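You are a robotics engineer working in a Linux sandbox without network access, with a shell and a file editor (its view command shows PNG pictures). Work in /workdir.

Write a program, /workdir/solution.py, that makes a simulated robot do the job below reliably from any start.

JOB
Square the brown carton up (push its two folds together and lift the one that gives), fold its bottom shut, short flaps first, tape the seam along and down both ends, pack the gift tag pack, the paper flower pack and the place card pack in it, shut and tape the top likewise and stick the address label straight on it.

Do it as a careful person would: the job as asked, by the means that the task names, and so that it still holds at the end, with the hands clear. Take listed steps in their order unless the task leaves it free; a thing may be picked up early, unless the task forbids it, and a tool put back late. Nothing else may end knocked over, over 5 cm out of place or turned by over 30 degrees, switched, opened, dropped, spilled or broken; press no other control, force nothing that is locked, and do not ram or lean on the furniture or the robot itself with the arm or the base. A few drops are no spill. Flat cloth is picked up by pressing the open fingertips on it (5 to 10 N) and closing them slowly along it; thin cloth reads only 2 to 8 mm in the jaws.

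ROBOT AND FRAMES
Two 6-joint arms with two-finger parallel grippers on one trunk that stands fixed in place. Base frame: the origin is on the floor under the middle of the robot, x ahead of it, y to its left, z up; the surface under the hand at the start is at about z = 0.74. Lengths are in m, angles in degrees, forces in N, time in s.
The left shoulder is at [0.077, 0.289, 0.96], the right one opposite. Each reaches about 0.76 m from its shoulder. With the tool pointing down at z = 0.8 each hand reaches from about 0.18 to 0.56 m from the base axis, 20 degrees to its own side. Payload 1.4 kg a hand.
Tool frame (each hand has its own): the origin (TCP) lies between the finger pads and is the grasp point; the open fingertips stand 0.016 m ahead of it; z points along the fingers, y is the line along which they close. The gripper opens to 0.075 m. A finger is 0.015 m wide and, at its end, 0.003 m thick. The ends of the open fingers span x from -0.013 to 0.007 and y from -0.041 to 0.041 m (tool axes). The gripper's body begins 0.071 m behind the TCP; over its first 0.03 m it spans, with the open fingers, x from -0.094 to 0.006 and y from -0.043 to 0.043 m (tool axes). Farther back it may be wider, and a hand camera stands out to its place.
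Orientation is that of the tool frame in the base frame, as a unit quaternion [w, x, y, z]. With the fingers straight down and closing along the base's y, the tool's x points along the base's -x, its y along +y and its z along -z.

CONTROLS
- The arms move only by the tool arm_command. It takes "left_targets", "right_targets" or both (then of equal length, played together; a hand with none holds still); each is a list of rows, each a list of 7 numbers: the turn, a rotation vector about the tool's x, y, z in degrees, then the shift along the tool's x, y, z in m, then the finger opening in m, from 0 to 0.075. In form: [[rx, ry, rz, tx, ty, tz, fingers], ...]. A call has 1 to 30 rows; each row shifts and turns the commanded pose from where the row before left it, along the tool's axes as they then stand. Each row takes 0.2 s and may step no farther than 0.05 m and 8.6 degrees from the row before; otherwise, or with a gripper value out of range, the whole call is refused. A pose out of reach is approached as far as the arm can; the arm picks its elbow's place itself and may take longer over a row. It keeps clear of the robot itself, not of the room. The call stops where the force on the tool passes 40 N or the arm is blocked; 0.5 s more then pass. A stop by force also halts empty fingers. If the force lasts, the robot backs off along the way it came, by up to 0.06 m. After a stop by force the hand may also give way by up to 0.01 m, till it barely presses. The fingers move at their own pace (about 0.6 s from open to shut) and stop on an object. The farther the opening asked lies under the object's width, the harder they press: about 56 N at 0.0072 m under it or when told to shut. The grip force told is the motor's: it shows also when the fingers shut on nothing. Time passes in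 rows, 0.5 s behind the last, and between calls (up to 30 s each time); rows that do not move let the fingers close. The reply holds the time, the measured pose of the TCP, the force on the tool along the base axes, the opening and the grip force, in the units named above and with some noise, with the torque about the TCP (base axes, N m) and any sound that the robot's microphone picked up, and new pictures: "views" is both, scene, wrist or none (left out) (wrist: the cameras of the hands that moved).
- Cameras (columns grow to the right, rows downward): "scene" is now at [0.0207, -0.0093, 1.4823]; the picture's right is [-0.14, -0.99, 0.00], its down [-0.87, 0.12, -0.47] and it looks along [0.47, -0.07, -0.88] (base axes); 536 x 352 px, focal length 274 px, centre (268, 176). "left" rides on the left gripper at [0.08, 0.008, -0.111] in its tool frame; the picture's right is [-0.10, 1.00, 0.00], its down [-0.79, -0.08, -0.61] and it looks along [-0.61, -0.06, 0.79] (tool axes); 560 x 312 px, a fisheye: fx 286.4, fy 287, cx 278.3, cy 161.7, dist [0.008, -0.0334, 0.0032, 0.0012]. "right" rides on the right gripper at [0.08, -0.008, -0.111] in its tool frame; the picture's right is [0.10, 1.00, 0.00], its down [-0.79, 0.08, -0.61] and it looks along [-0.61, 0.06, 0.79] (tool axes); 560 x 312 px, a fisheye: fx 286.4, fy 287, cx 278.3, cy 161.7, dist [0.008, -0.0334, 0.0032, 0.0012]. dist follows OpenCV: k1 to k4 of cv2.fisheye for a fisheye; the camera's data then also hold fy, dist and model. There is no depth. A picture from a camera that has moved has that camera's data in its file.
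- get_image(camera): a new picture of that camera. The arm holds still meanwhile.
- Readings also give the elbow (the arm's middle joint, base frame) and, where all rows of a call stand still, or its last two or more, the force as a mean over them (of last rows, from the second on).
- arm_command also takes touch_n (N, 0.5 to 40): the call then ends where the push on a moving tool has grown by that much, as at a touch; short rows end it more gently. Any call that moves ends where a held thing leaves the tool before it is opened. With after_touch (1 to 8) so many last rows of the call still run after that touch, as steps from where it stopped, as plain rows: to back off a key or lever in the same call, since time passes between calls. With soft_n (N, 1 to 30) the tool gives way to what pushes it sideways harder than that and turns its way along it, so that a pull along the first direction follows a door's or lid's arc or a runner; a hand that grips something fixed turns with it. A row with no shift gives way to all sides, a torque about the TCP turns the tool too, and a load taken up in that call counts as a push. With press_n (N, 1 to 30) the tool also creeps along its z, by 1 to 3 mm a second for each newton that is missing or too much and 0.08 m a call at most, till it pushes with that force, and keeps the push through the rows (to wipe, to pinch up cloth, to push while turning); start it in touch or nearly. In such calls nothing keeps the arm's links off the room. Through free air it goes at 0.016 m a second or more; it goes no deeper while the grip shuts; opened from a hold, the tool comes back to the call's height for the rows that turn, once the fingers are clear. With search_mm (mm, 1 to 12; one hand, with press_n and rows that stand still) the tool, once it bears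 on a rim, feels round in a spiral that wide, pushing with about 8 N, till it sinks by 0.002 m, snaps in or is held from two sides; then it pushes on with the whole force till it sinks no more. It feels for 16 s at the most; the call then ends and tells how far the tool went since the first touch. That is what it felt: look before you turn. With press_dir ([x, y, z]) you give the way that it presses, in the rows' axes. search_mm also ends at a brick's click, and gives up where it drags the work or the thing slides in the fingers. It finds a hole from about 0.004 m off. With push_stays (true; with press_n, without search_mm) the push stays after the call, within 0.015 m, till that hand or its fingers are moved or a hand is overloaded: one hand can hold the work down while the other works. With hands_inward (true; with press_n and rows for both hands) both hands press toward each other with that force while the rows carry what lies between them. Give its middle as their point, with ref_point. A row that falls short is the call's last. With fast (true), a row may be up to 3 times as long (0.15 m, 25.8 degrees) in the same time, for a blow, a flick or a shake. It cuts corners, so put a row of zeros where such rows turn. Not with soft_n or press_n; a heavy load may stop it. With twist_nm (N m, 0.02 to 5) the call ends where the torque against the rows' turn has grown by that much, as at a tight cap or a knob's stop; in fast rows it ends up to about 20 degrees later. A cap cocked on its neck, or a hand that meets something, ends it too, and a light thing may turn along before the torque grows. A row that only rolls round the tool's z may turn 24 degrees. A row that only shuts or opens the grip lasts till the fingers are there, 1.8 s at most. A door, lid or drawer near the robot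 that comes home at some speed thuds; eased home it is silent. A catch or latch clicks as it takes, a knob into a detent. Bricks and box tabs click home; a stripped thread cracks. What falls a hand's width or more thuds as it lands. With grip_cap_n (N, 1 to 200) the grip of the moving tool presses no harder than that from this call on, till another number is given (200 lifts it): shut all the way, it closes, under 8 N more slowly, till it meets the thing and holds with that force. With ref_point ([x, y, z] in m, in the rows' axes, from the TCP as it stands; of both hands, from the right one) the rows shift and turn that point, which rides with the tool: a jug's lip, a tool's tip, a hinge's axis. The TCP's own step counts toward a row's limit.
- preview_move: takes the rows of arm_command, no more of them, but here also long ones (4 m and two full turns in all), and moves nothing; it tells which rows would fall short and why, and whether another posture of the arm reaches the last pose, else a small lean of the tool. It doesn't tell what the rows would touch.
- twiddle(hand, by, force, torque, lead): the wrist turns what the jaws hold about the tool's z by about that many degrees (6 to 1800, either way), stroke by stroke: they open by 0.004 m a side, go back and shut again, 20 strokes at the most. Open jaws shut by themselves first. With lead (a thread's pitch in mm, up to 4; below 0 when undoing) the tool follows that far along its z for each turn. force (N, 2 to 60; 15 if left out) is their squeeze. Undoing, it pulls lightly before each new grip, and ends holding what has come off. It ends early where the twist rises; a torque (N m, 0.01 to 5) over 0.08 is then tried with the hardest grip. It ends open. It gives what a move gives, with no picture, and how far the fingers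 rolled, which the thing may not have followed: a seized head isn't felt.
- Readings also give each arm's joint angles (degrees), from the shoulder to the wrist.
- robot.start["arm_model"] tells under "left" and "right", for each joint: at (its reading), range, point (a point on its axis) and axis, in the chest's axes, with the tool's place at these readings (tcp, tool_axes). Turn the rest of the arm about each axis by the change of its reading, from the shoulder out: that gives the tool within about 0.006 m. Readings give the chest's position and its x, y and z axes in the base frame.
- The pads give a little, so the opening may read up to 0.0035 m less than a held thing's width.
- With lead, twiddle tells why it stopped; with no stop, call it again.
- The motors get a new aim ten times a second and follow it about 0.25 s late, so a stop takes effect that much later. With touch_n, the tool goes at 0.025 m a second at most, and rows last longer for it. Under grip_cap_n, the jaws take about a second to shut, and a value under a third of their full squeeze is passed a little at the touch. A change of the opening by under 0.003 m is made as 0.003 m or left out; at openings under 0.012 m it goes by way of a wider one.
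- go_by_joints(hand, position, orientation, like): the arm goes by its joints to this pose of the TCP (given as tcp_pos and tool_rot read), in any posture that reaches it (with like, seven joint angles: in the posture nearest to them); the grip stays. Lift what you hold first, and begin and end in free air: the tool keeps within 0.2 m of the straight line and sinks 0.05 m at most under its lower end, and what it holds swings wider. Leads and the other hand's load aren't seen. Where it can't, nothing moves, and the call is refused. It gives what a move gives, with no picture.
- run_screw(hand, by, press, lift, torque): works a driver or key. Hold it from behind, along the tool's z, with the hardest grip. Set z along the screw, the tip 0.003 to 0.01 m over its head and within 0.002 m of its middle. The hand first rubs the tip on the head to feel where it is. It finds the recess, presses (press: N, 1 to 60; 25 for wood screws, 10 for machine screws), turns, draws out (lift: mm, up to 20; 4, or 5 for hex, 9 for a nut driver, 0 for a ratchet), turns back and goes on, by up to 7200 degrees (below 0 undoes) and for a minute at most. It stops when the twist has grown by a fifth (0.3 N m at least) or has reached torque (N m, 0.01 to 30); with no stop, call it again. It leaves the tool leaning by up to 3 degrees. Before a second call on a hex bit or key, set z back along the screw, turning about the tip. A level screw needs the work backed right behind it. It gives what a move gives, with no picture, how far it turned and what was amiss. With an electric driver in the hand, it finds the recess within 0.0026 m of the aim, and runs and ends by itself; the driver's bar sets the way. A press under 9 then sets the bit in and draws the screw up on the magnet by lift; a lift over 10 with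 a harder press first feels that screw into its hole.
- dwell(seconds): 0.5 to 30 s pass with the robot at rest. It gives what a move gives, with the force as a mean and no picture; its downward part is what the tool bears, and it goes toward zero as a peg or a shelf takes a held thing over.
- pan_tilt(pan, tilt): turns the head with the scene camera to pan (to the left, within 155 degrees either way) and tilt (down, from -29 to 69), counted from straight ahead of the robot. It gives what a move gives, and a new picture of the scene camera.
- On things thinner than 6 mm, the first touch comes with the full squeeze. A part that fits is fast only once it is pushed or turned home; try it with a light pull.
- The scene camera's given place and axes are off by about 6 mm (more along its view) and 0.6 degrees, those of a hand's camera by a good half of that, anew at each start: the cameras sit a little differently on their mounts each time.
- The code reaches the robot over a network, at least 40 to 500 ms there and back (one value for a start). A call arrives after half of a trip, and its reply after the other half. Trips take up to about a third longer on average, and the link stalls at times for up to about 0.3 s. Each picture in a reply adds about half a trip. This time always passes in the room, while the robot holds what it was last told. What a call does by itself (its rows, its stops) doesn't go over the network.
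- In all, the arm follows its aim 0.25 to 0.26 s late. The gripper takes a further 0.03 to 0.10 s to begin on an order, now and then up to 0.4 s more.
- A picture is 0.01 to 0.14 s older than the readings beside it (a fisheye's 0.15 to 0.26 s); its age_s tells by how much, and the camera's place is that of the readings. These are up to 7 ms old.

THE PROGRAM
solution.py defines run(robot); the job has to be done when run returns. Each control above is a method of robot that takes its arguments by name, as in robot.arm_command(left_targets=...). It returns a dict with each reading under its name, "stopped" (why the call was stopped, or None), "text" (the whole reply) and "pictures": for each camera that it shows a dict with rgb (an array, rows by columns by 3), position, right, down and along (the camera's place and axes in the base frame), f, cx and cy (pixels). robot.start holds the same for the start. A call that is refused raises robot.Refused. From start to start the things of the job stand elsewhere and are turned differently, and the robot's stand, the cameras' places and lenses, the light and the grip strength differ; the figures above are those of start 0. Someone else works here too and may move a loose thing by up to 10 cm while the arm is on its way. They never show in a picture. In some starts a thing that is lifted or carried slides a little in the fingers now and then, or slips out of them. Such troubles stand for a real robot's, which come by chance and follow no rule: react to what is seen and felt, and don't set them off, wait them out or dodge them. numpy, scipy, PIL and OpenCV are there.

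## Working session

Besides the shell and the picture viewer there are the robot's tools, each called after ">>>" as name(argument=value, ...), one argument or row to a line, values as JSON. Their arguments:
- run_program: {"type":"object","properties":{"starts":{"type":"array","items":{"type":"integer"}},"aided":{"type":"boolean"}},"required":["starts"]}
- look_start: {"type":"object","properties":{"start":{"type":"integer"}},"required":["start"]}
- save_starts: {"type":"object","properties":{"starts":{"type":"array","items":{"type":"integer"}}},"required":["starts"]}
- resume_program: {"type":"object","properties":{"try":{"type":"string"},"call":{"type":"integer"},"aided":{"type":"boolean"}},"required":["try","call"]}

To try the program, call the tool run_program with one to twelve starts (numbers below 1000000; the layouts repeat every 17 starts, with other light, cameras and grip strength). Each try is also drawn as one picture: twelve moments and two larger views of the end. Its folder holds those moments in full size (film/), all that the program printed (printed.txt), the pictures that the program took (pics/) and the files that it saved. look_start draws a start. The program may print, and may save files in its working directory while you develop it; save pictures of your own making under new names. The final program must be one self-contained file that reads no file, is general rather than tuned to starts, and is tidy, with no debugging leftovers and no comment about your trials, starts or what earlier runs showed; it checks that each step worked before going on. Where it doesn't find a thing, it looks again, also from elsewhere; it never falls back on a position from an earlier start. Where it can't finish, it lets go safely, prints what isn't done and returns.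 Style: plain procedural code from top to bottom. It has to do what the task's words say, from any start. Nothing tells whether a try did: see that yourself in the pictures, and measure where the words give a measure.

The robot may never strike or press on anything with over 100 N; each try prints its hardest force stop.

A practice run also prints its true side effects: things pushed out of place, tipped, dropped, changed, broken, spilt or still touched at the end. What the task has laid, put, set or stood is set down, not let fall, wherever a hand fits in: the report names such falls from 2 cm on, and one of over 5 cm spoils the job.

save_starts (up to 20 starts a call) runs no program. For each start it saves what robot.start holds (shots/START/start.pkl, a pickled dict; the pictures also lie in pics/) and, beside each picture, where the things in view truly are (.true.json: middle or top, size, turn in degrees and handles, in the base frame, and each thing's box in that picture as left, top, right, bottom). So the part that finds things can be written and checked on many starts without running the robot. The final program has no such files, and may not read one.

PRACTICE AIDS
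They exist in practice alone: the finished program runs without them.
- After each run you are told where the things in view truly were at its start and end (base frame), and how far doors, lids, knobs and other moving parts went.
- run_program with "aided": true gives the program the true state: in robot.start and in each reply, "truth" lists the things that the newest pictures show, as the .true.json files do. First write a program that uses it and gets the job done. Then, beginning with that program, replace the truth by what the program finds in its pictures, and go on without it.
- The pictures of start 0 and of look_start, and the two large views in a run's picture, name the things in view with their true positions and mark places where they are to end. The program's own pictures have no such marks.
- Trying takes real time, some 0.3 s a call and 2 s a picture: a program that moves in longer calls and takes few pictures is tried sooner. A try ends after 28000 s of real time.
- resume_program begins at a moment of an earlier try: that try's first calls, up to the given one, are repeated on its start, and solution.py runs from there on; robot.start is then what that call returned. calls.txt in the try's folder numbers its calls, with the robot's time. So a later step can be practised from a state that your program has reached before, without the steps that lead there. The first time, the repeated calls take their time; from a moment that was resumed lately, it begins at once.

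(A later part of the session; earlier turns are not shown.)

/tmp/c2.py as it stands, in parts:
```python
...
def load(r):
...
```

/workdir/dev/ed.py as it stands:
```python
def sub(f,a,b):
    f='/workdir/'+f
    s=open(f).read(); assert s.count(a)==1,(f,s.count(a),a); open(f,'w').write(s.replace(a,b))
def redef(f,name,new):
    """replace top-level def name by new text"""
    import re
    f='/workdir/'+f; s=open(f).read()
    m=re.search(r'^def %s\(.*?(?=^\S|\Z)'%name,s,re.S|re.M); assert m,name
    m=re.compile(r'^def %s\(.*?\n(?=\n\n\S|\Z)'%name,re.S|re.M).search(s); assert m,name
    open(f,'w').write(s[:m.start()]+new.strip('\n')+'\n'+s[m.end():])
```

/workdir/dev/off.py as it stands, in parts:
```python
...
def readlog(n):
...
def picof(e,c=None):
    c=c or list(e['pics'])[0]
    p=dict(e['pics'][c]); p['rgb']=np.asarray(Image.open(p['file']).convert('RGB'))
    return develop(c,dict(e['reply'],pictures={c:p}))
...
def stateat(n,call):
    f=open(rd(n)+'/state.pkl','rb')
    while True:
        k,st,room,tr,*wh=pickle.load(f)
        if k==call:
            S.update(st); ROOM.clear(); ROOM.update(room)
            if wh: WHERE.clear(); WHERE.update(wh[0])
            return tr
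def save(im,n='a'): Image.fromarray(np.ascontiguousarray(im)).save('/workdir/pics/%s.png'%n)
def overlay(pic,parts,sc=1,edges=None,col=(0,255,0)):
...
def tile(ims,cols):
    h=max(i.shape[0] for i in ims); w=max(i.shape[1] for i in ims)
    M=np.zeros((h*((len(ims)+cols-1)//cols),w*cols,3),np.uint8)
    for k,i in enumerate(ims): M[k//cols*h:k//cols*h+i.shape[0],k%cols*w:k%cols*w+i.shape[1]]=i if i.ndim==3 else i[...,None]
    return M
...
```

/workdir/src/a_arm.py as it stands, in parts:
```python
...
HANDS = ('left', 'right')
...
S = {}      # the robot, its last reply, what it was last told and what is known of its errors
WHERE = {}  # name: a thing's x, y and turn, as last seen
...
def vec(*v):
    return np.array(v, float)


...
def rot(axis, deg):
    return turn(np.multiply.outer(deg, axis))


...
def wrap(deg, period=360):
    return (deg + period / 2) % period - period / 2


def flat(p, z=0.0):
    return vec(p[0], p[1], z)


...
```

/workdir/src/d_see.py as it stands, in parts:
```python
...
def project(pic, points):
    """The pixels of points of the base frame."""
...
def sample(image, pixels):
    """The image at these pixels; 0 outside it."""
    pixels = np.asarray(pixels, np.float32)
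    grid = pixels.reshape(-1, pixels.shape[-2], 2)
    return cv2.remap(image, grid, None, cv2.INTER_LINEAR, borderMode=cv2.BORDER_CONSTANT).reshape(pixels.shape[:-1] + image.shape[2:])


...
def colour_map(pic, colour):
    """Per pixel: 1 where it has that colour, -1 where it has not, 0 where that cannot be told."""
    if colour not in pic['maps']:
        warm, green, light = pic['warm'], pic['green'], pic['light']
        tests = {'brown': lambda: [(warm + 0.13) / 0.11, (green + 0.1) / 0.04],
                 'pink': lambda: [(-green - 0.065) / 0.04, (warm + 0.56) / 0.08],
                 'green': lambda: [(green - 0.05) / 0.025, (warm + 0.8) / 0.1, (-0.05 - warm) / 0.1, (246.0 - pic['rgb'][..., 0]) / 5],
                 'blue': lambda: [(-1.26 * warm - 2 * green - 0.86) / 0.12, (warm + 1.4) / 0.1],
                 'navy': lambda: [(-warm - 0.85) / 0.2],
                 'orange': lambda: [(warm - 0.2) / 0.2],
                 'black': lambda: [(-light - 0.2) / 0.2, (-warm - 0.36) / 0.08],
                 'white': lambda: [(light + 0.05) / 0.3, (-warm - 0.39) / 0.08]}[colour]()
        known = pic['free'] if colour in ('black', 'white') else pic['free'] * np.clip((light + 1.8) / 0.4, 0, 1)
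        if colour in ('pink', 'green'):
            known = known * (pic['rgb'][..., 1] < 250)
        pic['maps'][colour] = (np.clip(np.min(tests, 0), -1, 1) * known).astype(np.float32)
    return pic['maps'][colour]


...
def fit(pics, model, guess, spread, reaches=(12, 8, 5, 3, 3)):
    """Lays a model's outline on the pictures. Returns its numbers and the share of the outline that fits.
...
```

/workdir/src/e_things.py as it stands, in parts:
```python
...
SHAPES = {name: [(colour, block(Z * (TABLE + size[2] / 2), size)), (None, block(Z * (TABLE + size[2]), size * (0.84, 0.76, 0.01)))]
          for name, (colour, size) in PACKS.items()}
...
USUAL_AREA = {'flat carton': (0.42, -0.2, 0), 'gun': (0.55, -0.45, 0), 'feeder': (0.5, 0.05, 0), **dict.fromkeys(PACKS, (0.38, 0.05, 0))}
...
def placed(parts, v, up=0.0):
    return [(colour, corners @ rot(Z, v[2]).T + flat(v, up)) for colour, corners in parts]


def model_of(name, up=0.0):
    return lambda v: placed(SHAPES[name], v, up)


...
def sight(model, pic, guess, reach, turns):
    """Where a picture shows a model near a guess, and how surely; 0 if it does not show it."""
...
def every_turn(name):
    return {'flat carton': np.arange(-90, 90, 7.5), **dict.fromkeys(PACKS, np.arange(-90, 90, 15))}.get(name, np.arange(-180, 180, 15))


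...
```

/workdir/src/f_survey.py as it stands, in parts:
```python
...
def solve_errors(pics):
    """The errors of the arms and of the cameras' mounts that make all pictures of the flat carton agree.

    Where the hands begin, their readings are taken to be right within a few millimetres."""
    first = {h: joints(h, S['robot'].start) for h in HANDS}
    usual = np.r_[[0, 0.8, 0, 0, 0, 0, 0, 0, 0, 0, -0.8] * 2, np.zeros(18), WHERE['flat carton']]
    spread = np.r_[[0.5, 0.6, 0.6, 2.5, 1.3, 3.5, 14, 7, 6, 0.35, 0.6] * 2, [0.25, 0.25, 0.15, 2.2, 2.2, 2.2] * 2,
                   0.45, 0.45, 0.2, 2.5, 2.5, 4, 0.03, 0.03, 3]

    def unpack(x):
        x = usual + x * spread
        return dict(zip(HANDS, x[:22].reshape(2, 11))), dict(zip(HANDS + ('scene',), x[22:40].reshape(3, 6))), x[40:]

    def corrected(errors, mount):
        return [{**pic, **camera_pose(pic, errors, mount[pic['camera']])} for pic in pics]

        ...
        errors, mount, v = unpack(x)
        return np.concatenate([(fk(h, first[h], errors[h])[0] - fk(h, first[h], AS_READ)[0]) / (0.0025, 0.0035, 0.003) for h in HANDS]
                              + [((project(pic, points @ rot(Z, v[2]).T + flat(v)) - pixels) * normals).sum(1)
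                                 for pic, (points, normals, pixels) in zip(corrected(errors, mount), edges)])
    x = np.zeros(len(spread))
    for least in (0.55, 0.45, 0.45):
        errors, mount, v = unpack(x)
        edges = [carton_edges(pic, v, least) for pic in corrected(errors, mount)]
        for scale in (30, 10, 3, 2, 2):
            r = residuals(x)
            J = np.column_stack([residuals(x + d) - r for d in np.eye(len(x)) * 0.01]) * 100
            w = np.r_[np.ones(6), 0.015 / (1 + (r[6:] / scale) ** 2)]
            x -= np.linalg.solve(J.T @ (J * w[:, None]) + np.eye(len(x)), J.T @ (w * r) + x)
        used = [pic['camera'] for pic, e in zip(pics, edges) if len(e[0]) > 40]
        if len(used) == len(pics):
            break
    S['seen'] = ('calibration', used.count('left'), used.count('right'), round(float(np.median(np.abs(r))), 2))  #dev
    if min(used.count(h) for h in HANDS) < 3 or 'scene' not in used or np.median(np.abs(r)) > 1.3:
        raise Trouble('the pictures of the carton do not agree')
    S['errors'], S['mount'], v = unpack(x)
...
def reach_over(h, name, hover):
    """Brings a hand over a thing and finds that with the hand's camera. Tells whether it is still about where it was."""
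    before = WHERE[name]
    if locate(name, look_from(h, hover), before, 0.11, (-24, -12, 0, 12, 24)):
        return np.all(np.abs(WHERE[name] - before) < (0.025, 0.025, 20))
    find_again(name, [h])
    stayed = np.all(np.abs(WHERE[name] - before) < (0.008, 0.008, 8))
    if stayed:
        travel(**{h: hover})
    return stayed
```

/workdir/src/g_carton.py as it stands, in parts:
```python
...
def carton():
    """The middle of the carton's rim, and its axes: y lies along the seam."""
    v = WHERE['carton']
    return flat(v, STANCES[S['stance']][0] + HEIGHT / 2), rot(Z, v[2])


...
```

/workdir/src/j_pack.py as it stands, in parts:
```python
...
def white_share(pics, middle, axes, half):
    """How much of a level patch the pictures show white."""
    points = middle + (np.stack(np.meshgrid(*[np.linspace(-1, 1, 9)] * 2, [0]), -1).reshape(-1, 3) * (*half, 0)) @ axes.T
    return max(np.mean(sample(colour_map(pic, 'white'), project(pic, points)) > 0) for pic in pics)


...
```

```bash
cd /workdir; python3 - <<'E'
exec(open('dev/ed.py').read())
sub('src/f_survey.py',"0.45, 0.45, 0.2, 2.5, 2.5, 4, 0.03, 0.03, 3]","0.45, 0.45, 0.2, 2.5, 2.5, 12, 0.03, 0.03, 3]")
sub('src/f_survey.py',"""        for scale in (30, 10, 3, 2, 2):""","""        trust = np.repeat([0.015 if pic['camera'] in HANDS else 0.2 for pic in pics], [len(e[0]) for e in edges])
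        for scale in (30, 10, 3, 2, 2):""")
sub('src/f_survey.py',"w = np.r_[np.ones(6), 0.015 / (1","w = np.r_[np.ones(6), trust / (1")
E
R="086_start5 086_start12 086_start14 086_start1 086_start2 086_start9 084_start13 084_start8"
time python3 /tmp/c3.py $R
```

```text
086_start5 (12, 12, 0.51) [ 0.   0.  -0.   0.2 -0.6 25.2] fl  -1   1 -0.4| gu   6   8  2.6| fe  -1   3  7.7| gi   4   1 -0.9| pa   7   6  1.3| pl   9   3  0.4|
086_start12 (6, 6, 0.58) [-0.5 -0.6 -0.  -1.5  0.8 -6.5] fl   2   3  0.5| gu  10  13  2.8| fe  -4   5 11.2| gi   4  -0  0.2| pa   5   0  0.3| pl   6  -1  4.0|
086_start14 (6, 6, 0.5) [-0.1  0.5 -0.   0.9  0.1 -2.5] fl   2  -0 -0.2| gu   8   5 -1.0| fe   2  -2 -1.3| gi   5   2  1.4| pa   7   2 -0.6| pl  10   1  3.7|
086_start1 (6, 6, 0.57) [-0.2  0.1  0.   0.4  0.  14.5] fl   3  -4 -0.1| gu  10   0 -0.8| fe   1  -7 -1.9| gi   7  -7  0.8| pa   7  -4  1.8| pl  10  -2 -1.1|
086_start2 (6, 6, 0.52) [-0.8 -0.1  0.1 -0.2  1.6 -3.5] fl  -0   1  0.5| gu  15  11  4.0| fe  -3  -1 -11.9| gi  -1  -3  2.7| pa   0  -1 -0.3| pl   3   3  6.2|
086_start9 (6, 6, 0.48) [-0.6  0.6  0.1  1.2  1.3  6.8] fl   3  -2  0.2| gu   5   9 -0.3| fe  -1  -2  3.7| gi   7  -2  0.3| pa   9  -1 -2.4| pl  10  -4  3.0|
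084_start13 (6, 6, 0.46) [ 0.5 -0.2 -0.  -0.5 -1.4 12.9] fl  -2  -6 -0.2| gu   8   4  0.3| fe  -1  -4  1.0| gi   2  -6  1.8| pa   7  -1 -0.7| pl   9  -1  6.7|
084_start8 (6, 6, 0.52) [-0.5 -0.1  0.  -0.2  0.9  4.9] fl  -4  -5 -0.8| gu   0  -5 -2.1| fe  -2  -6  5.3| gi   3  -4  0.9| pa   3  -4  2.1| pl   7  -6  0.7|
real	0m46.919s
user	0m52.867s
sys	0m0.167s
```

```bash
cd /workdir; cat > /tmp/f1.py <<'E'
exec(open('/workdir/dev/off.py').read())
def rd(n): return '/workdir/runs/'+n
def intag(e,*names): return any(t.split(':')[0] in names for t in e['tags'])
ims=[]; out=[]
for d in sorted(glob.glob('/workdir/runs/07[6-9]*')+glob.glob('/workdir/runs/08*')):
    r=os.path.basename(d)
    try: L=readlog(r)
    except Exception: continue
    for e in L:
        if e['pics'] and intag(e,'take_label') and 'left' in e['pics']:
            stateat(r,e['n']-1); before=WHERE['feeder'].copy()
            tr=stateat(r,e['n']); pic=picof(e,'left')
            t = tr['address label']; m = flat(t['centre']) + rot(Z, t['yaw'] + 90) @ X * 0.033; tv=vec(m[0],m[1],wrap(t['yaw']+90))
            print(r,e['n'],((WHERE['feeder']-tv)*(1000,1000,1)).round(1),((before-tv)*(1000,1000,1)).round(1),S['seen'])
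            out.append(dict(r=r,pic=pic,before=before,tv=tv,got=WHERE['feeder'].copy()))
            c=project(pic,flat(tv,0.8)).astype(int)*2
            im=overlay(pic,model_of('feeder')(WHERE['feeder']),2)
            im=np.pad(im,((300,300),(300,300),(0,0)))[c[1]+300-190:c[1]+300+190,c[0]+300-200:c[0]+300+200]
            ims.append(im)
pickle.dump(out,open('/tmp/feed.pkl','wb'))
save(tile(ims,5))
E
python3 /tmp/f1.py
```

```text
076_start10 406 [-0.7  5.1  0.4] [ -1.3  -0.4 -20.3] ('feeder', 0.78, np.float64(0.46))
076_start10 409 [-1.1  4.7 -0.1] [-0.7  5.1  0.4] ('feeder', 0.82, np.float64(0.57))
076_start9 417 [4.1 2.  3.2] [4.1 2.  3.2] ('feeder', 0.44, np.float64(0.15))
076_start9 422 [ 2.5  3.8 -1.6] [4.3 1.9 2.5] ('feeder', 0.45, np.float64(0.31))
082_start20 430 [ 2.4  4.8 -4.4] [ 2.4  4.8 -4.4] ('thing', 0.45, np.float64(0.1))
084_start13 486 [-1.4 -2.6  0.5] [-1.4 -2.6  0.5] ('thing', 0.45, np.float64(0.14))
084_start23 469 [-0.6  5.8  1.9] [  4.8 -10.5 -21.5] ('thing', 0.76, np.float64(0.27))
084_start23 472 [-0.5  6.4  1.1] [-0.6  5.8  1.9] ('thing', 0.81, np.float64(0.37))
084_start8 487 [-2.2 -3.8  3. ] [ 0.1 -5.6  5.3] ('thing', 0.46, np.float64(0.22))
086_start1 449 [-0.1  1.3  0.7] [ 6.6 -2.5 -7. ] ('thing', 0.71, np.float64(0.4))
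086_start10 452 [-0.8  3.8  0.1] [ -1.9   0.3 -20.1] ('thing', 0.79, np.float64(0.46))
086_start10 455 [-1.4  3.4  0.2] [-0.8  3.8  0.1] ('thing', 0.82, np.float64(0.45))
086_start14 412 [ 1.4  1.1 -0.4] [ 2.7 -1.2 -1.4] ('thing', 0.47, np.float64(0.18))
086_start2 585 [-1.9 -2.2 -3.3] [-1.9 -2.2 -3.3] ('thing', 0.43, np.float64(0.09))
086_start2 590 [  0.5  -2.1 -17.8] [  0.5  -2.1 -17.8] ('thing', 0.43, np.float64(0.14))
086_start32 451 [ 0.7 -6.6 -1.1] [-0.2 -5.1 -2.4] ('thing', 0.73, np.float64(0.35))
086_start9 419 [3.2 0.6 3.1] [3.2 0.6 3.1] ('thing', 0.43, np.float64(0.12))
```

View /workdir/pics/a.png

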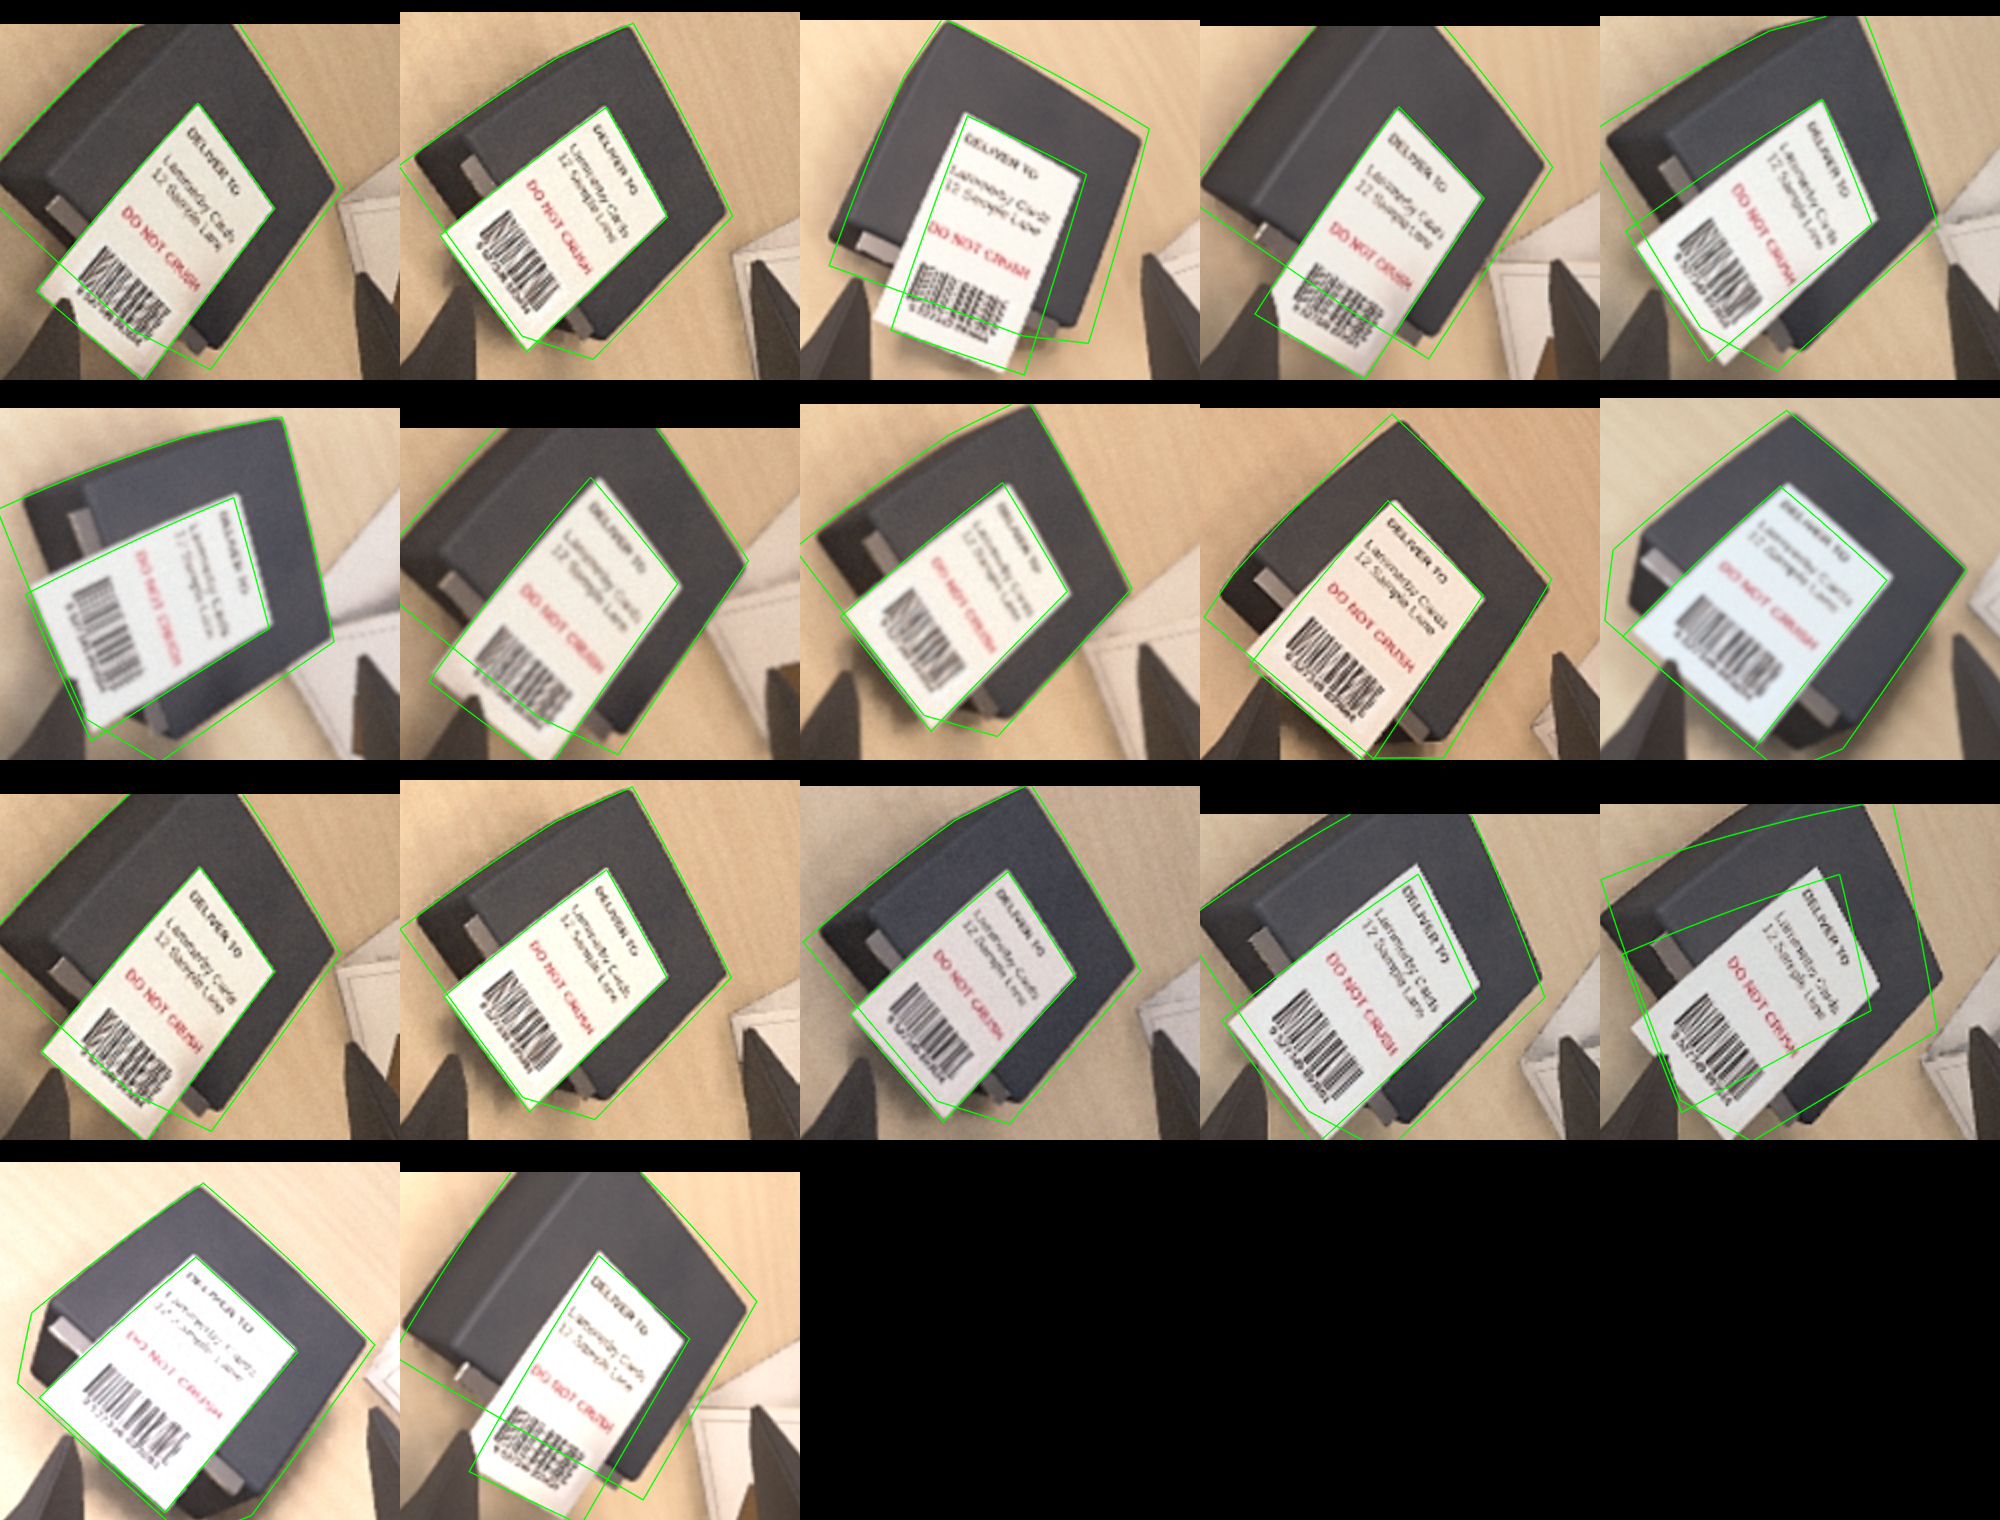

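```bash
cd /workdir; cat > /tmp/f2.py <<'E'
exec(open('/workdir/dev/off.py').read())
out=pickle.load(open('/tmp/feed.pkl','rb'))
def stat(pic,tv,mid,half,z,pc=50):
    pts=flat(tv,z)+(vec(*mid,0)+np.stack(np.meshgrid(*[np.linspace(-1,1,15)]*2,[0]),-1).reshape(-1,3)*(*half,0))@rot(Z,tv[2]).T
    px=project(pic,pts); ok=sample(pic['free'],px)>0.99
    l=sample(pic['light'],px)[ok]; w=sample(pic['warm'],px)[ok]
    if not len(l): return '   --     '
    s=l>=np.percentile(l,40)
    return '%5.2f %5.2f'%(np.median(w[s]),np.median(l[s]))
for o in out:
    pic,tv=o['pic'],o['tv']
    print(o['r'],'label',stat(pic,tv,(-0.03,0),(0.035,0.022),0.815),'body',stat(pic,tv,(0.038,0),(0.01,0.04),0.815),'table',stat(pic,tv,(0.0,0.13),(0.03,0.02),0.74),stat(pic,tv,(0.0,-0.13),(0.03,0.02),0.74))
# scene
def rd(n): return '/workdir/runs/'+n
done=set()
for o in out:
    if o['r'] in done: continue
    done.add(o['r'])
    L=readlog(o['r']); e=[e for e in L if 'scene' in e['pics']][0]; stateat(o['r'],e['n']); pic=picof(e,'scene'); tv=WHERE['feeder']
    print(o['r'],'label',stat(pic,tv,(-0.03,0),(0.035,0.022),0.815),'body',stat(pic,tv,(0.038,0),(0.01,0.04),0.815),'table',stat(pic,tv,(0.0,0.13),(0.03,0.02),0.74),stat(pic,tv,(0.0,-0.13),(0.03,0.02),0.74))
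E
python3 /tmp/f2.py; ls shots | head -50 | tr '\n' ' '
```

```text
076_start10 label -0.58  0.62 body -0.62 -0.48 table -0.32  0.46 -0.28  0.35
076_start10 label -0.59  0.69 body -0.62 -0.40 table -0.32  0.51 -0.28  0.42
076_start9 label -0.59  0.97 body -0.60 -0.03 table -0.37  0.88 -0.25  0.68
076_start9 label -0.58  0.91 body -0.60 -0.11 table -0.35  0.83 -0.26  0.61
082_start20 label -0.56  1.14 body -0.62  0.06 table -0.33  1.01 -0.26  0.88
084_start13 label -0.55  0.98 body -0.61  0.03 table    --      -0.27  0.72
084_start23 label -0.59  0.67 body -0.61 -0.39 table -0.34  0.51 -0.28  0.43
084_start23 label -0.59  0.70 body -0.61 -0.36 table -0.33  0.53 -0.29  0.47
084_start8 label -0.57  0.95 body -0.62 -0.15 table -0.32  0.74 -0.27  0.64
086_start1 label -0.61  0.71 body -0.62 -0.33 table -0.37  0.58 -0.29  0.44
086_start10 label -0.58  0.67 body -0.62 -0.42 table -0.33  0.51 -0.28  0.41
086_start10 label -0.61  0.72 body -0.62 -0.37 table -0.32  0.55 -0.28  0.45
086_start14 label -0.49  1.06 body -0.63 -0.01 table -0.30  0.92 -0.27  0.78
086_start2 label -0.55  1.15 body -0.60  0.10 table    --      -0.24  0.90
086_start2 label -0.54  1.11 body -0.60  0.06 table -0.33  0.98 -0.24  0.85
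086_start32 label -0.56  0.57 body -0.61 -0.30 table -0.46  0.53 -0.35  0.48
086_start9 label -0.63  0.99 body -0.61  0.02 table -0.45  0.93 -0.26  0.73
076_start10 label -0.61  0.69 body -0.58 -0.40 table -0.29  0.47 -0.29  0.46
076_start9 label -0.58  0.62 body -0.59 -0.40 table -0.34  0.48 -0.25  0.31
082_start20 label -0.55  0.66 body -0.61 -0.34 table -0.31  0.52 -0.28  0.45
084_start13 label -0.53  0.45 body -0.58 -0.39 table -0.41  0.41 -0.37  0.39
084_start23 label -0.59  0.65 body -0.58 -0.40 table -0.32  0.49 -0.29  0.43
084_start8 label -0.61  0.71 body -0.61 -0.37 table -0.32  0.55 -0.29  0.42
086_start1 label -0.55  0.64 body -0.59 -0.38 table -0.34  0.50 -0.29  0.41
086_start10 label -0.62  0.70 body -0.59 -0.37 table -0.32  0.52 -0.29  0.44
086_start14 label -0.46  0.65 body -0.62 -0.39 table -0.30  0.49 -0.26  0.40
086_start2 label -0.55  0.58 body -0.58 -0.42 table -0.31  0.45 -0.27  0.37
086_start32 label -0.57  0.59 body -0.59 -0.33 table -0.38  0.50 -0.31  0.42
086_start9 label -0.58  0.63 body -0.59 -0.40 table -0.34  0.48 -0.25  0.31
0 1 10 11 12 13 14 15 16 2 3 4 5 6 7 8 9 
```

```bash
cd /workdir; python3 - <<'E'
exec(open('dev/ed.py').read())
sub('src/d_see.py',"""                 'black': lambda: [(-light - 0.2) / 0.2, (-warm - 0.36) / 0.08],
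                 'white': lambda: [(light + 0.05) / 0.3, (-warm - 0.39) / 0.08]}[colour]()""","""                 'black': lambda: [(np.percentile(light, 80) - light - 0.6) / 0.2, (-warm - 0.36) / 0.08],
                 'white': lambda: [(light - np.percentile(light, 80) + 0.5) / 0.3, (-warm - 0.39) / 0.08]}[colour]()""")
E
cat > /tmp/f3.py <<'E'
exec(open('/workdir/dev/off.py').read())
out=pickle.load(open('/tmp/feed.pkl','rb'))
ims=[]
for o in out:
    pic,tv=o['pic'],o['tv']; pic['maps']={}
    res=[]
    for d in (-18,0,13):
        v,sure=sight(model_of('feeder'),pic,o['before']*(1,1,0)+(0,0,tv[2]+d),0.11,(-24,-12,0,12,24))
        w,share=fit([pic],lambda v: placed(SHAPES['feeder'][1:],v),v,(0.01,0.01,8))
        res.append('%s %s -> %s %.2f'%(((v-tv)*(1000,1000,1)).round(1),S['seen'][1:],((w-tv)*(1000,1000,1)).round(1),share))
    print(o['r'],round(np.percentile(pic['light'],80),2),' | '.join(res).replace('np.float64',''))
    c=project(pic,flat(tv,0.8)).astype(int)*2
    m=np.dstack([(colour_map(pic,'white')+1)*127,(colour_map(pic,'white')+1)*127,(colour_map(pic,'black')+1)*127]).astype(np.uint8)
    im=overlay(dict(pic,rgb=m),model_of('feeder')(w),2,col=(255,0,0))
    ims.append(np.pad(im,((300,300),(300,300),(0,0)))[c[1]+300-190:c[1]+300+190,c[0]+300-200:c[0]+300+200])
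save(tile(ims,5))
E
python3 /tmp/f3.py
```

```text
076_start10 0.44 [-0.7  5.2  0.4] (0.76, (0.46)) -> [-0.7  5.2  0.4] 1.00 | [-0.7  5.1  0.3] (0.8, (0.46)) -> [-0.7  5.2  0.4] 1.00 | [-0.7  5.1  0.3] (0.8, (0.46)) -> [-0.7  5.2  0.4] 1.00
076_start10 0.51 [-1.1  4.8 -0. ] (0.78, (0.6)) -> [-1.2  5.5  0.6] 0.99 | [-1.   4.8 -0. ] (0.84, (0.59)) -> [-1.2  5.5  0.6] 0.99 | [-1.   4.8 -0. ] (0.84, (0.59)) -> [-1.2  5.5  0.6] 0.99
076_start9 0.86 [ 1.7  3.9 -1.5] (0.78, (0.61)) -> [ 1.5  4.3 -0.9] 0.98 | [ 1.7  3.9 -1.4] (0.82, (0.61)) -> [ 1.5  4.3 -0.9] 0.98 | [ 1.7  3.9 -1.4] (0.81, (0.61)) -> [ 1.5  4.3 -0.9] 0.98
076_start9 0.77 [ 2.   4.1 -1.2] (0.78, (0.45)) -> [ 2.   4.1 -1.1] 0.99 | [ 1.9  4.1 -1.1] (0.79, (0.44)) -> [ 2.   4.1 -1.1] 0.99 | [ 1.9  4.1 -1.1] (0.79, (0.44)) -> [ 2.   4.1 -1.1] 0.99
082_start20 1.01 [3.6 3.7 0.1] (0.78, (0.39)) -> [3.6 3.7 0. ] 0.86 | [ 4.1  2.3 -1.3] (0.82, (0.52)) -> [3.6 3.7 0. ] 0.86 | [ 1.2  2.7 -1. ] (0.82, (0.51)) -> [3.6 3.7 0. ] 0.86
084_start13 0.89 [ 0.  -2.5 -0.9] (0.77, (0.42)) -> [ 2.8 -1.7  0.2] 0.59 | [ 2.2 -3.4 -0.6] (0.81, (0.42)) -> [ 2.8 -1.7  0.2] 0.59 | [ 2.2 -3.4 -0.6] (0.81, (0.42)) -> [ 2.8 -1.7  0.2] 0.59
084_start23 0.51 [ 2.   2.6 -1.6] (0.76, (0.45)) -> [ 2.4  4.5 -0.2] 0.60 | [ 2.4  4.5 -0.2] (0.78, (0.3)) -> [ 2.4  4.6 -0.2] 0.60 | [ 2.4  4.6 -0.2] (0.78, (0.31)) -> [ 2.4  4.6 -0.2] 0.60
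084_start23 0.53 [ 0.3  4.  -0.9] (0.82, (0.47)) -> [ 0.2  5.5 -0.1] 0.53 | [ 0.1  5.6 -0.1] (0.86, (0.32)) -> [ 0.2  5.5 -0.1] 0.53 | [ 0.1  5.6 -0. ] (0.86, (0.31)) -> [ 0.2  5.5 -0.1] 0.53
084_start8 0.73 [-1.6 -5.  -0.9] (0.78, (0.52)) -> [-1.8 -4.3 -0.4] 0.91 | [-1.6 -5.  -0.8] (0.81, (0.52)) -> [-1.8 -4.3 -0.4] 0.91 | [-1.6 -5.  -0.8] (0.82, (0.52)) -> [-1.8 -4.3 -0.4] 0.91
086_start1 0.6 [ 3.1 -1.  -1. ] (0.78, (0.35)) -> [ 2.9 -0.5  0. ] 0.52 | [2.5 1.3 1.1] (0.82, (0.44)) -> [ 2.9 -0.5  0. ] 0.51 | [2.4 1.3 1.1] (0.82, (0.44)) -> [ 2.9 -0.5  0. ] 0.51
086_start10 0.49 [-0.8  3.8  0.1] (0.77, (0.46)) -> [-0.8  3.9  0.2] 1.00 | [-0.7  3.5 -0.2] (0.82, (0.53)) -> [-0.8  3.9  0.2] 1.00 | [-0.8  3.7 -0.1] (0.81, (0.49)) -> [-0.8  3.9  0.2] 1.00
086_start10 0.54 [-1.3  3.6  0.2] (0.8, (0.58)) -> [-1.3  4.4  0.7] 0.95 | [-1.3  3.6  0.1] (0.85, (0.57)) -> [-1.3  4.4  0.7] 0.95 | [-1.3  3.6  0.1] (0.85, (0.57)) -> [-1.3  4.4  0.7] 0.95
086_start14 0.88 [1.4 2.2 0.4] (0.79, (0.51)) -> [1.4 2.5 0.6] 0.99 | [-1.1  0.9 -0.1] (0.83, (0.52)) -> [1.4 2.5 0.6] 0.98 | [-1.1  0.9 -0.1] (0.83, (0.52)) -> [1.4 2.5 0.6] 0.98
086_start2 1.04 [1.1 0.3 0.2] (0.77, (0.59)) -> [1.1 0.7 0.5] 0.92 | [1.1 0.2 0.1] (0.81, (0.58)) -> [1.1 0.7 0.5] 0.92 | [1.1 0.2 0.1] (0.81, (0.58)) -> [1.1 0.7 0.5] 0.92
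086_start2 1.0 [ 0.6 -0.4  0.1] (0.76, (0.58)) -> [ 1.4 -0.1  0.3] 0.94 | [ 1.3 -0.6 -0.1] (0.8, (0.59)) -> [ 1.4 -0.1  0.3] 0.94 | [ 1.3 -0.6 -0.1] (0.8, (0.58)) -> [ 1.4 -0.1  0.3] 0.94
086_start32 0.55 [ 0.6 -4.2  0.7] (0.77, (0.4)) -> [ 0.7 -4.7  0.1] 0.67 | [ 0.6 -4.2  0.6] (0.82, (0.39)) -> [ 0.7 -4.7  0.1] 0.67 | [ 0.6 -4.2  0.6] (0.82, (0.39)) -> [ 0.7 -4.7  0.1] 0.67
086_start9 0.88 [ 1.7  2.8 -1.5] (0.79, (0.46)) -> [ 1.7  2.9 -1.3] 1.00 | [ 1.7  2.9 -1.3] (0.8, (0.46)) -> [ 1.7  2.9 -1.3] 1.00 | [ 1.7  2.9 -1.3] (0.79, (0.46)) -> [ 1.7  2.9 -1.3] 1.00
```

View /workdir/pics/a.png

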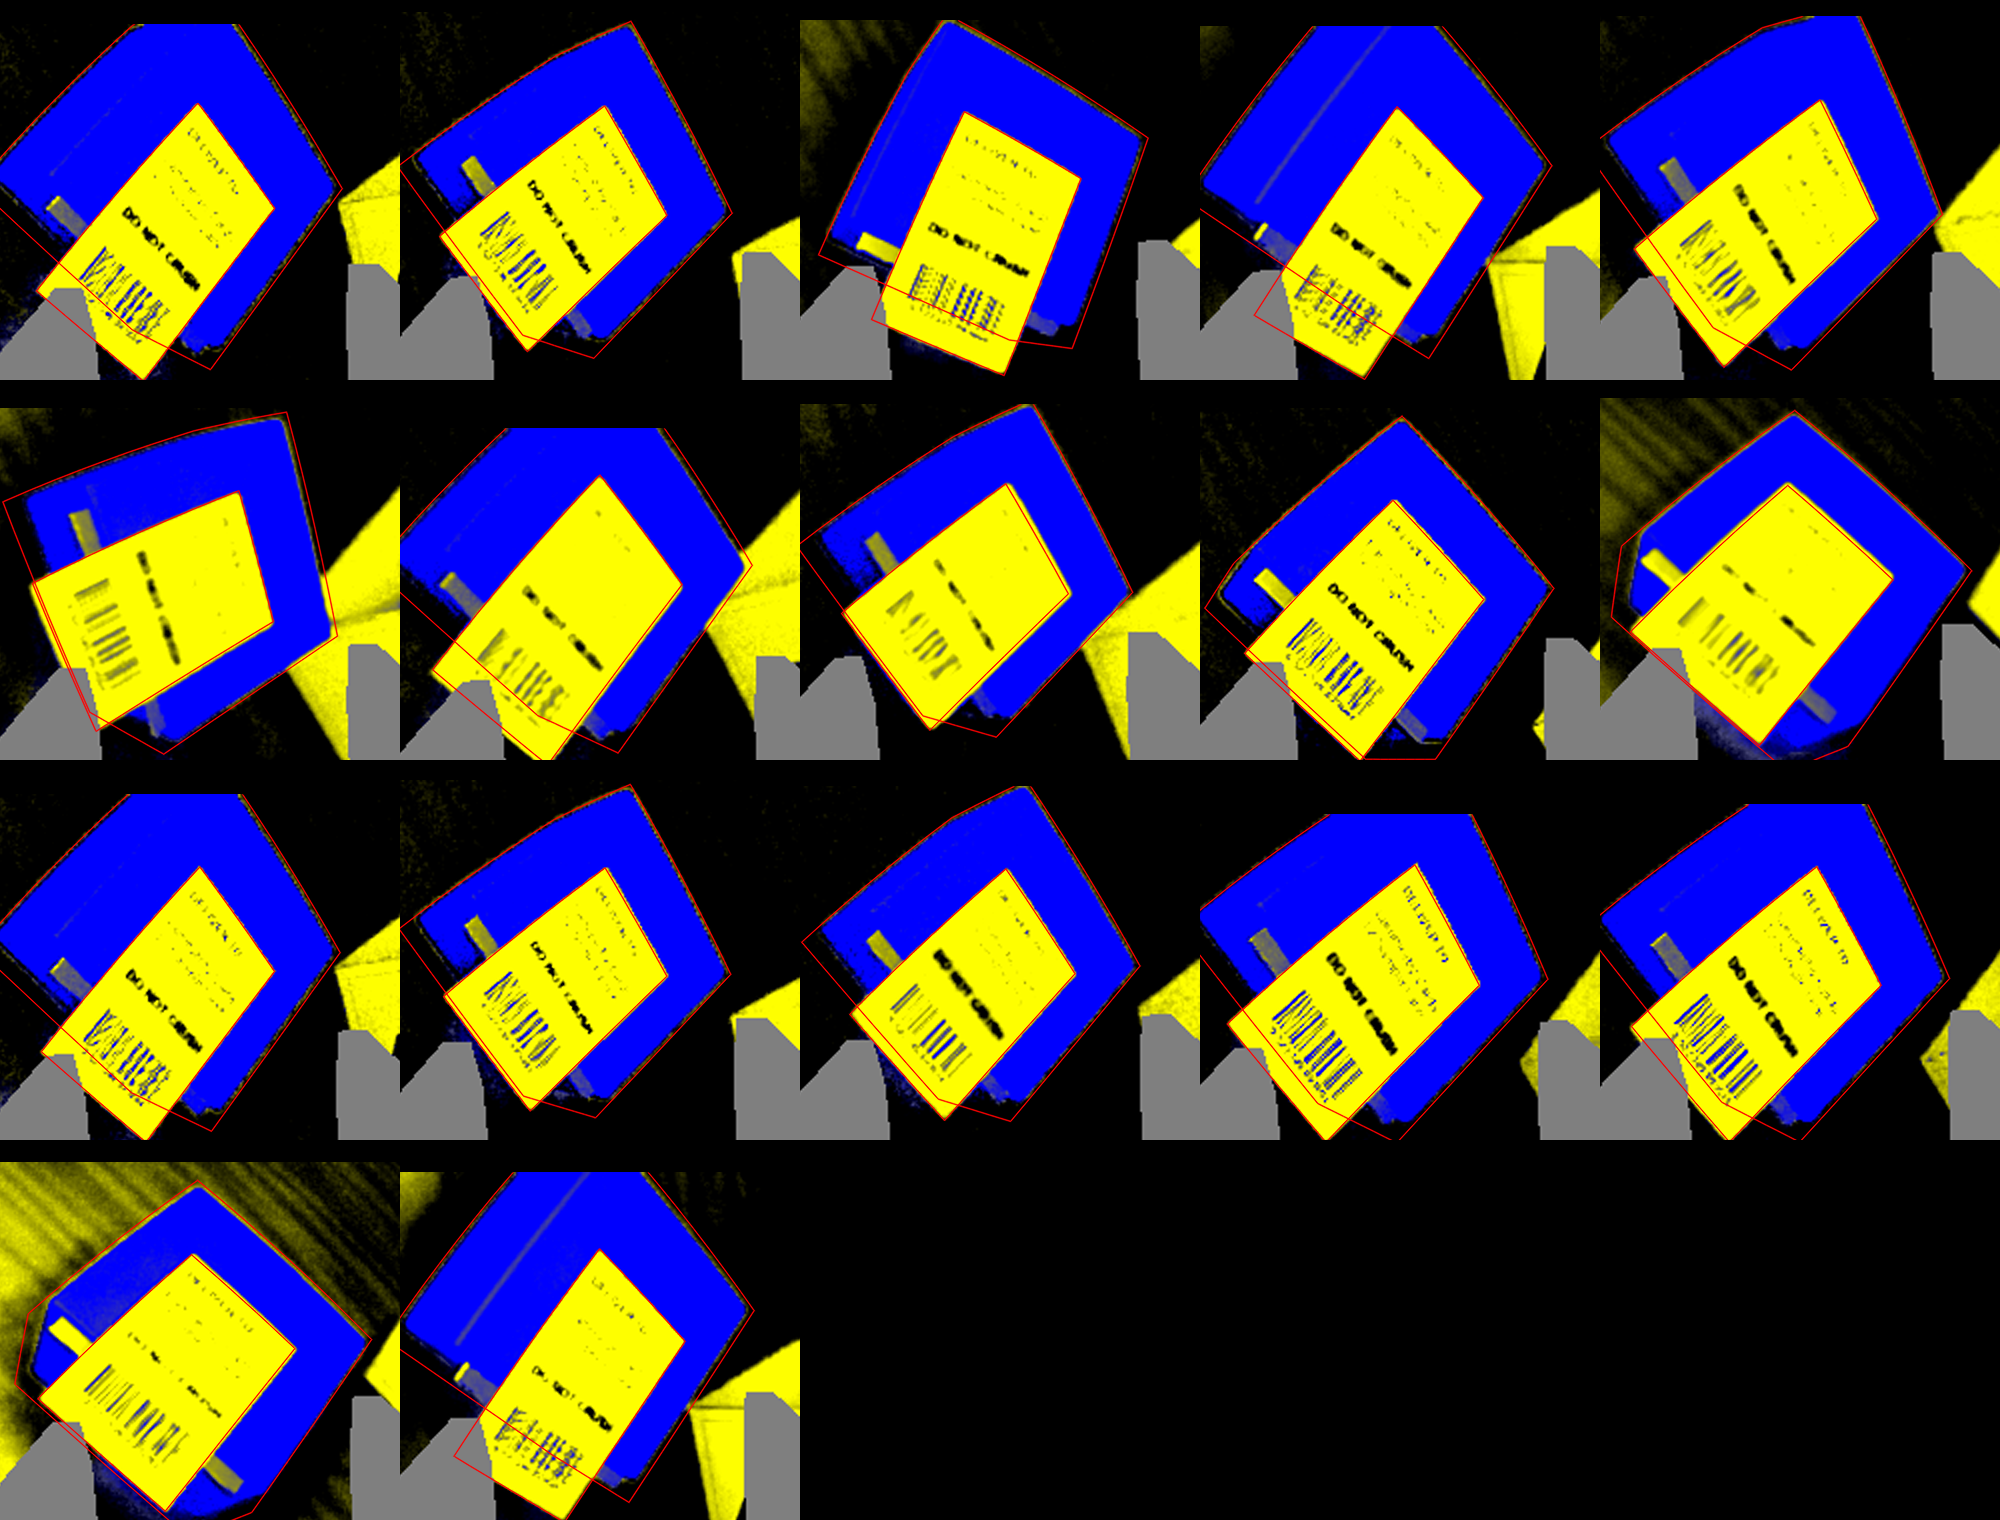

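```bash
cd /workdir; python3 - <<'E'
exec(open('dev/ed.py').read())
sub('src/f_survey.py',"before, 0.11, (-24, -12, 0, 12, 24)):","before, 0.11, np.arange(-36, 37, 12)):")
E
cat > /tmp/f4.py <<'E'
exec(open('/workdir/dev/off.py').read())
def rd(n): return '/workdir/runs/'+n
def intag(e,*names): return any(t.split(':')[0] in names for t in e['tags'])
seen=set()
for d in sorted(glob.glob('/workdir/runs/07[6-9]*')+glob.glob('/workdir/runs/08*')):
    r=os.path.basename(d)
    try: L=readlog(r)
    except Exception: continue
    E=[e for e in L if 'scene' in e['pics'] and intag(e,'look_over')]
    k=r.split('start')[1]
    if E and k not in seen:
        seen.add(k); e=E[0]; stateat(r,e['n']); pic=picof(e,'scene'); old=WHERE['feeder']
        tr=stateat(r,e['n']); 
        try: t = tr['address label']
        except KeyError: t=stateat(r,L[-1]['n'])['address label']
        m = flat(t['centre']) + rot(Z, t['yaw'] + 90) @ X * 0.033; tv=vec(m[0],m[1],wrap(t['yaw']+90))
        v,sure=sight(model_of('feeder'),pic,USUAL_AREA['feeder'],0.35,every_turn('feeder'))
        print(r,round(np.percentile(pic['light'],80),2),((old-tv)*(1000,1000,1)).round(),((v-tv)*(1000,1000,1)).round(),round(sure,2))
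    o=[]
    for e in L:
        if e['pics'] and intag(e,'stick_label') and not intag(e,'take_label','approach'):
            stateat(r,e['n']); pic=picof(e); rim,W=carton()
            if intag(e,'label_shows'): o.append('%s%.2f(%.2f)'%(pic['camera'][0],white_share([pic], rim + W @ vec(-0.031, 0, 0.003), W, (0.022, 0.04)),np.percentile(pic['light'],80)))
            else:
                feeder = rot(Z, WHERE['feeder'][2]); o.append('F%.2f'%white_share([pic], flat(WHERE['feeder'], 0.815) - feeder @ X * 0.022, feeder, (0.025, 0.02)))
    if o: print('    ',r,*o)
E
python3 /tmp/f4.py
```

```text
078_start1 0.39 [ 9.  2. -2.] [ 9.  2. -2.] 1.37
078_start2 0.38 [ 12.  -4. -12.] [ 12.  -4. -12.] 0.99
078_start23 0.37 [ 6. -4. -1.] [  8. -10. -21.] 0.79
078_start40 0.41 [ 3. -8. -1.] [ 3. -8. -2.] 1.35
079_start0 0.42 [ -5.  -7. -14.] [ -5.  -7. -14.] 1.0
079_start15 0.42 [5. 3. 1.] [5. 4. 1.] 1.35
079_start3 0.37 [ 7.  8. -4.] [ 7.  7. -3.] 1.15
079_start6 0.36 [-0.  0.  1.] [-0.  0.  1.] 1.32
082_start20 0.38 [ 8.  7. -4.] [ 7.  6. -3.] 1.26
     082_start20 s0.00(0.37) l0.00(0.80) r0.00(0.47) F0.00 s0.85(0.37) l0.80(0.84) r0.81(0.49)
082_start8 0.41 [ 6. -8.  6.] [ 6. -8.  6.] 1.18
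084_start13 0.34 [-11.  -6.  -2.] [-11.  -6.  -2.] 1.26
     084_start13 s0.00(0.34) l0.00(0.67) r0.00(0.25) F0.00 s0.94(0.34) l0.95(0.64) r0.99(0.26)
     084_start23 s0.00(0.36) l0.00(0.31) r0.00(0.36) F0.04 s0.94(0.37) l0.94(0.31) r0.98(0.36)
     084_start8 s0.00(0.41) l0.00(0.62) r0.00(0.48) F0.00 s0.86(0.41) l0.85(0.55) r0.80(0.41)
     086_start1 s0.00(0.39) l0.00(0.40) r0.00(0.36) F0.00 s0.86(0.39) l0.96(0.40) r0.96(0.33)
086_start10 0.4 [-3.  9. 11.] [-3.  9. 11.] 0.96
     086_start10 s0.00(0.40) l0.00(0.27) r0.00(0.46) F0.00 s0.93(0.40) l0.91(0.33) r0.91(0.38)
086_start12 0.39 [ 1. -8. 12.] [ 1. -7. 12.] 0.95
086_start14 0.37 [ 5.  4. -2.] [ 5.  4. -2.] 1.36
     086_start14 s0.00(0.37) l0.00(0.79) r0.00(0.26) F0.05 s0.93(0.37) l0.94(0.75) r0.96(0.30)
     086_start2 s0.00(0.40) l0.00(0.88) r0.00(0.32) F0.00 s0.89(0.40) l0.81(0.78) r0.89(0.38)
086_start32 0.35 [ -0. -10.  -2.] [ -0. -10.  -2.] 1.28
     086_start32 s0.00(0.34) l0.00(0.33) r0.00(0.28) F0.00 s0.85(0.34) l0.88(0.37) r0.98(0.28)
086_start5 0.33 [ 5. 10.  7.] [ 5. 10.  7.] 1.12
086_start9 0.38 [19.  7.  2.] [19.  8.  2.] 1.31
     086_start9 s0.00(0.41) l0.00(0.67) r0.00(0.46) F0.01 s0.83(0.41) l0.90(0.66) r0.93(0.46)
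```

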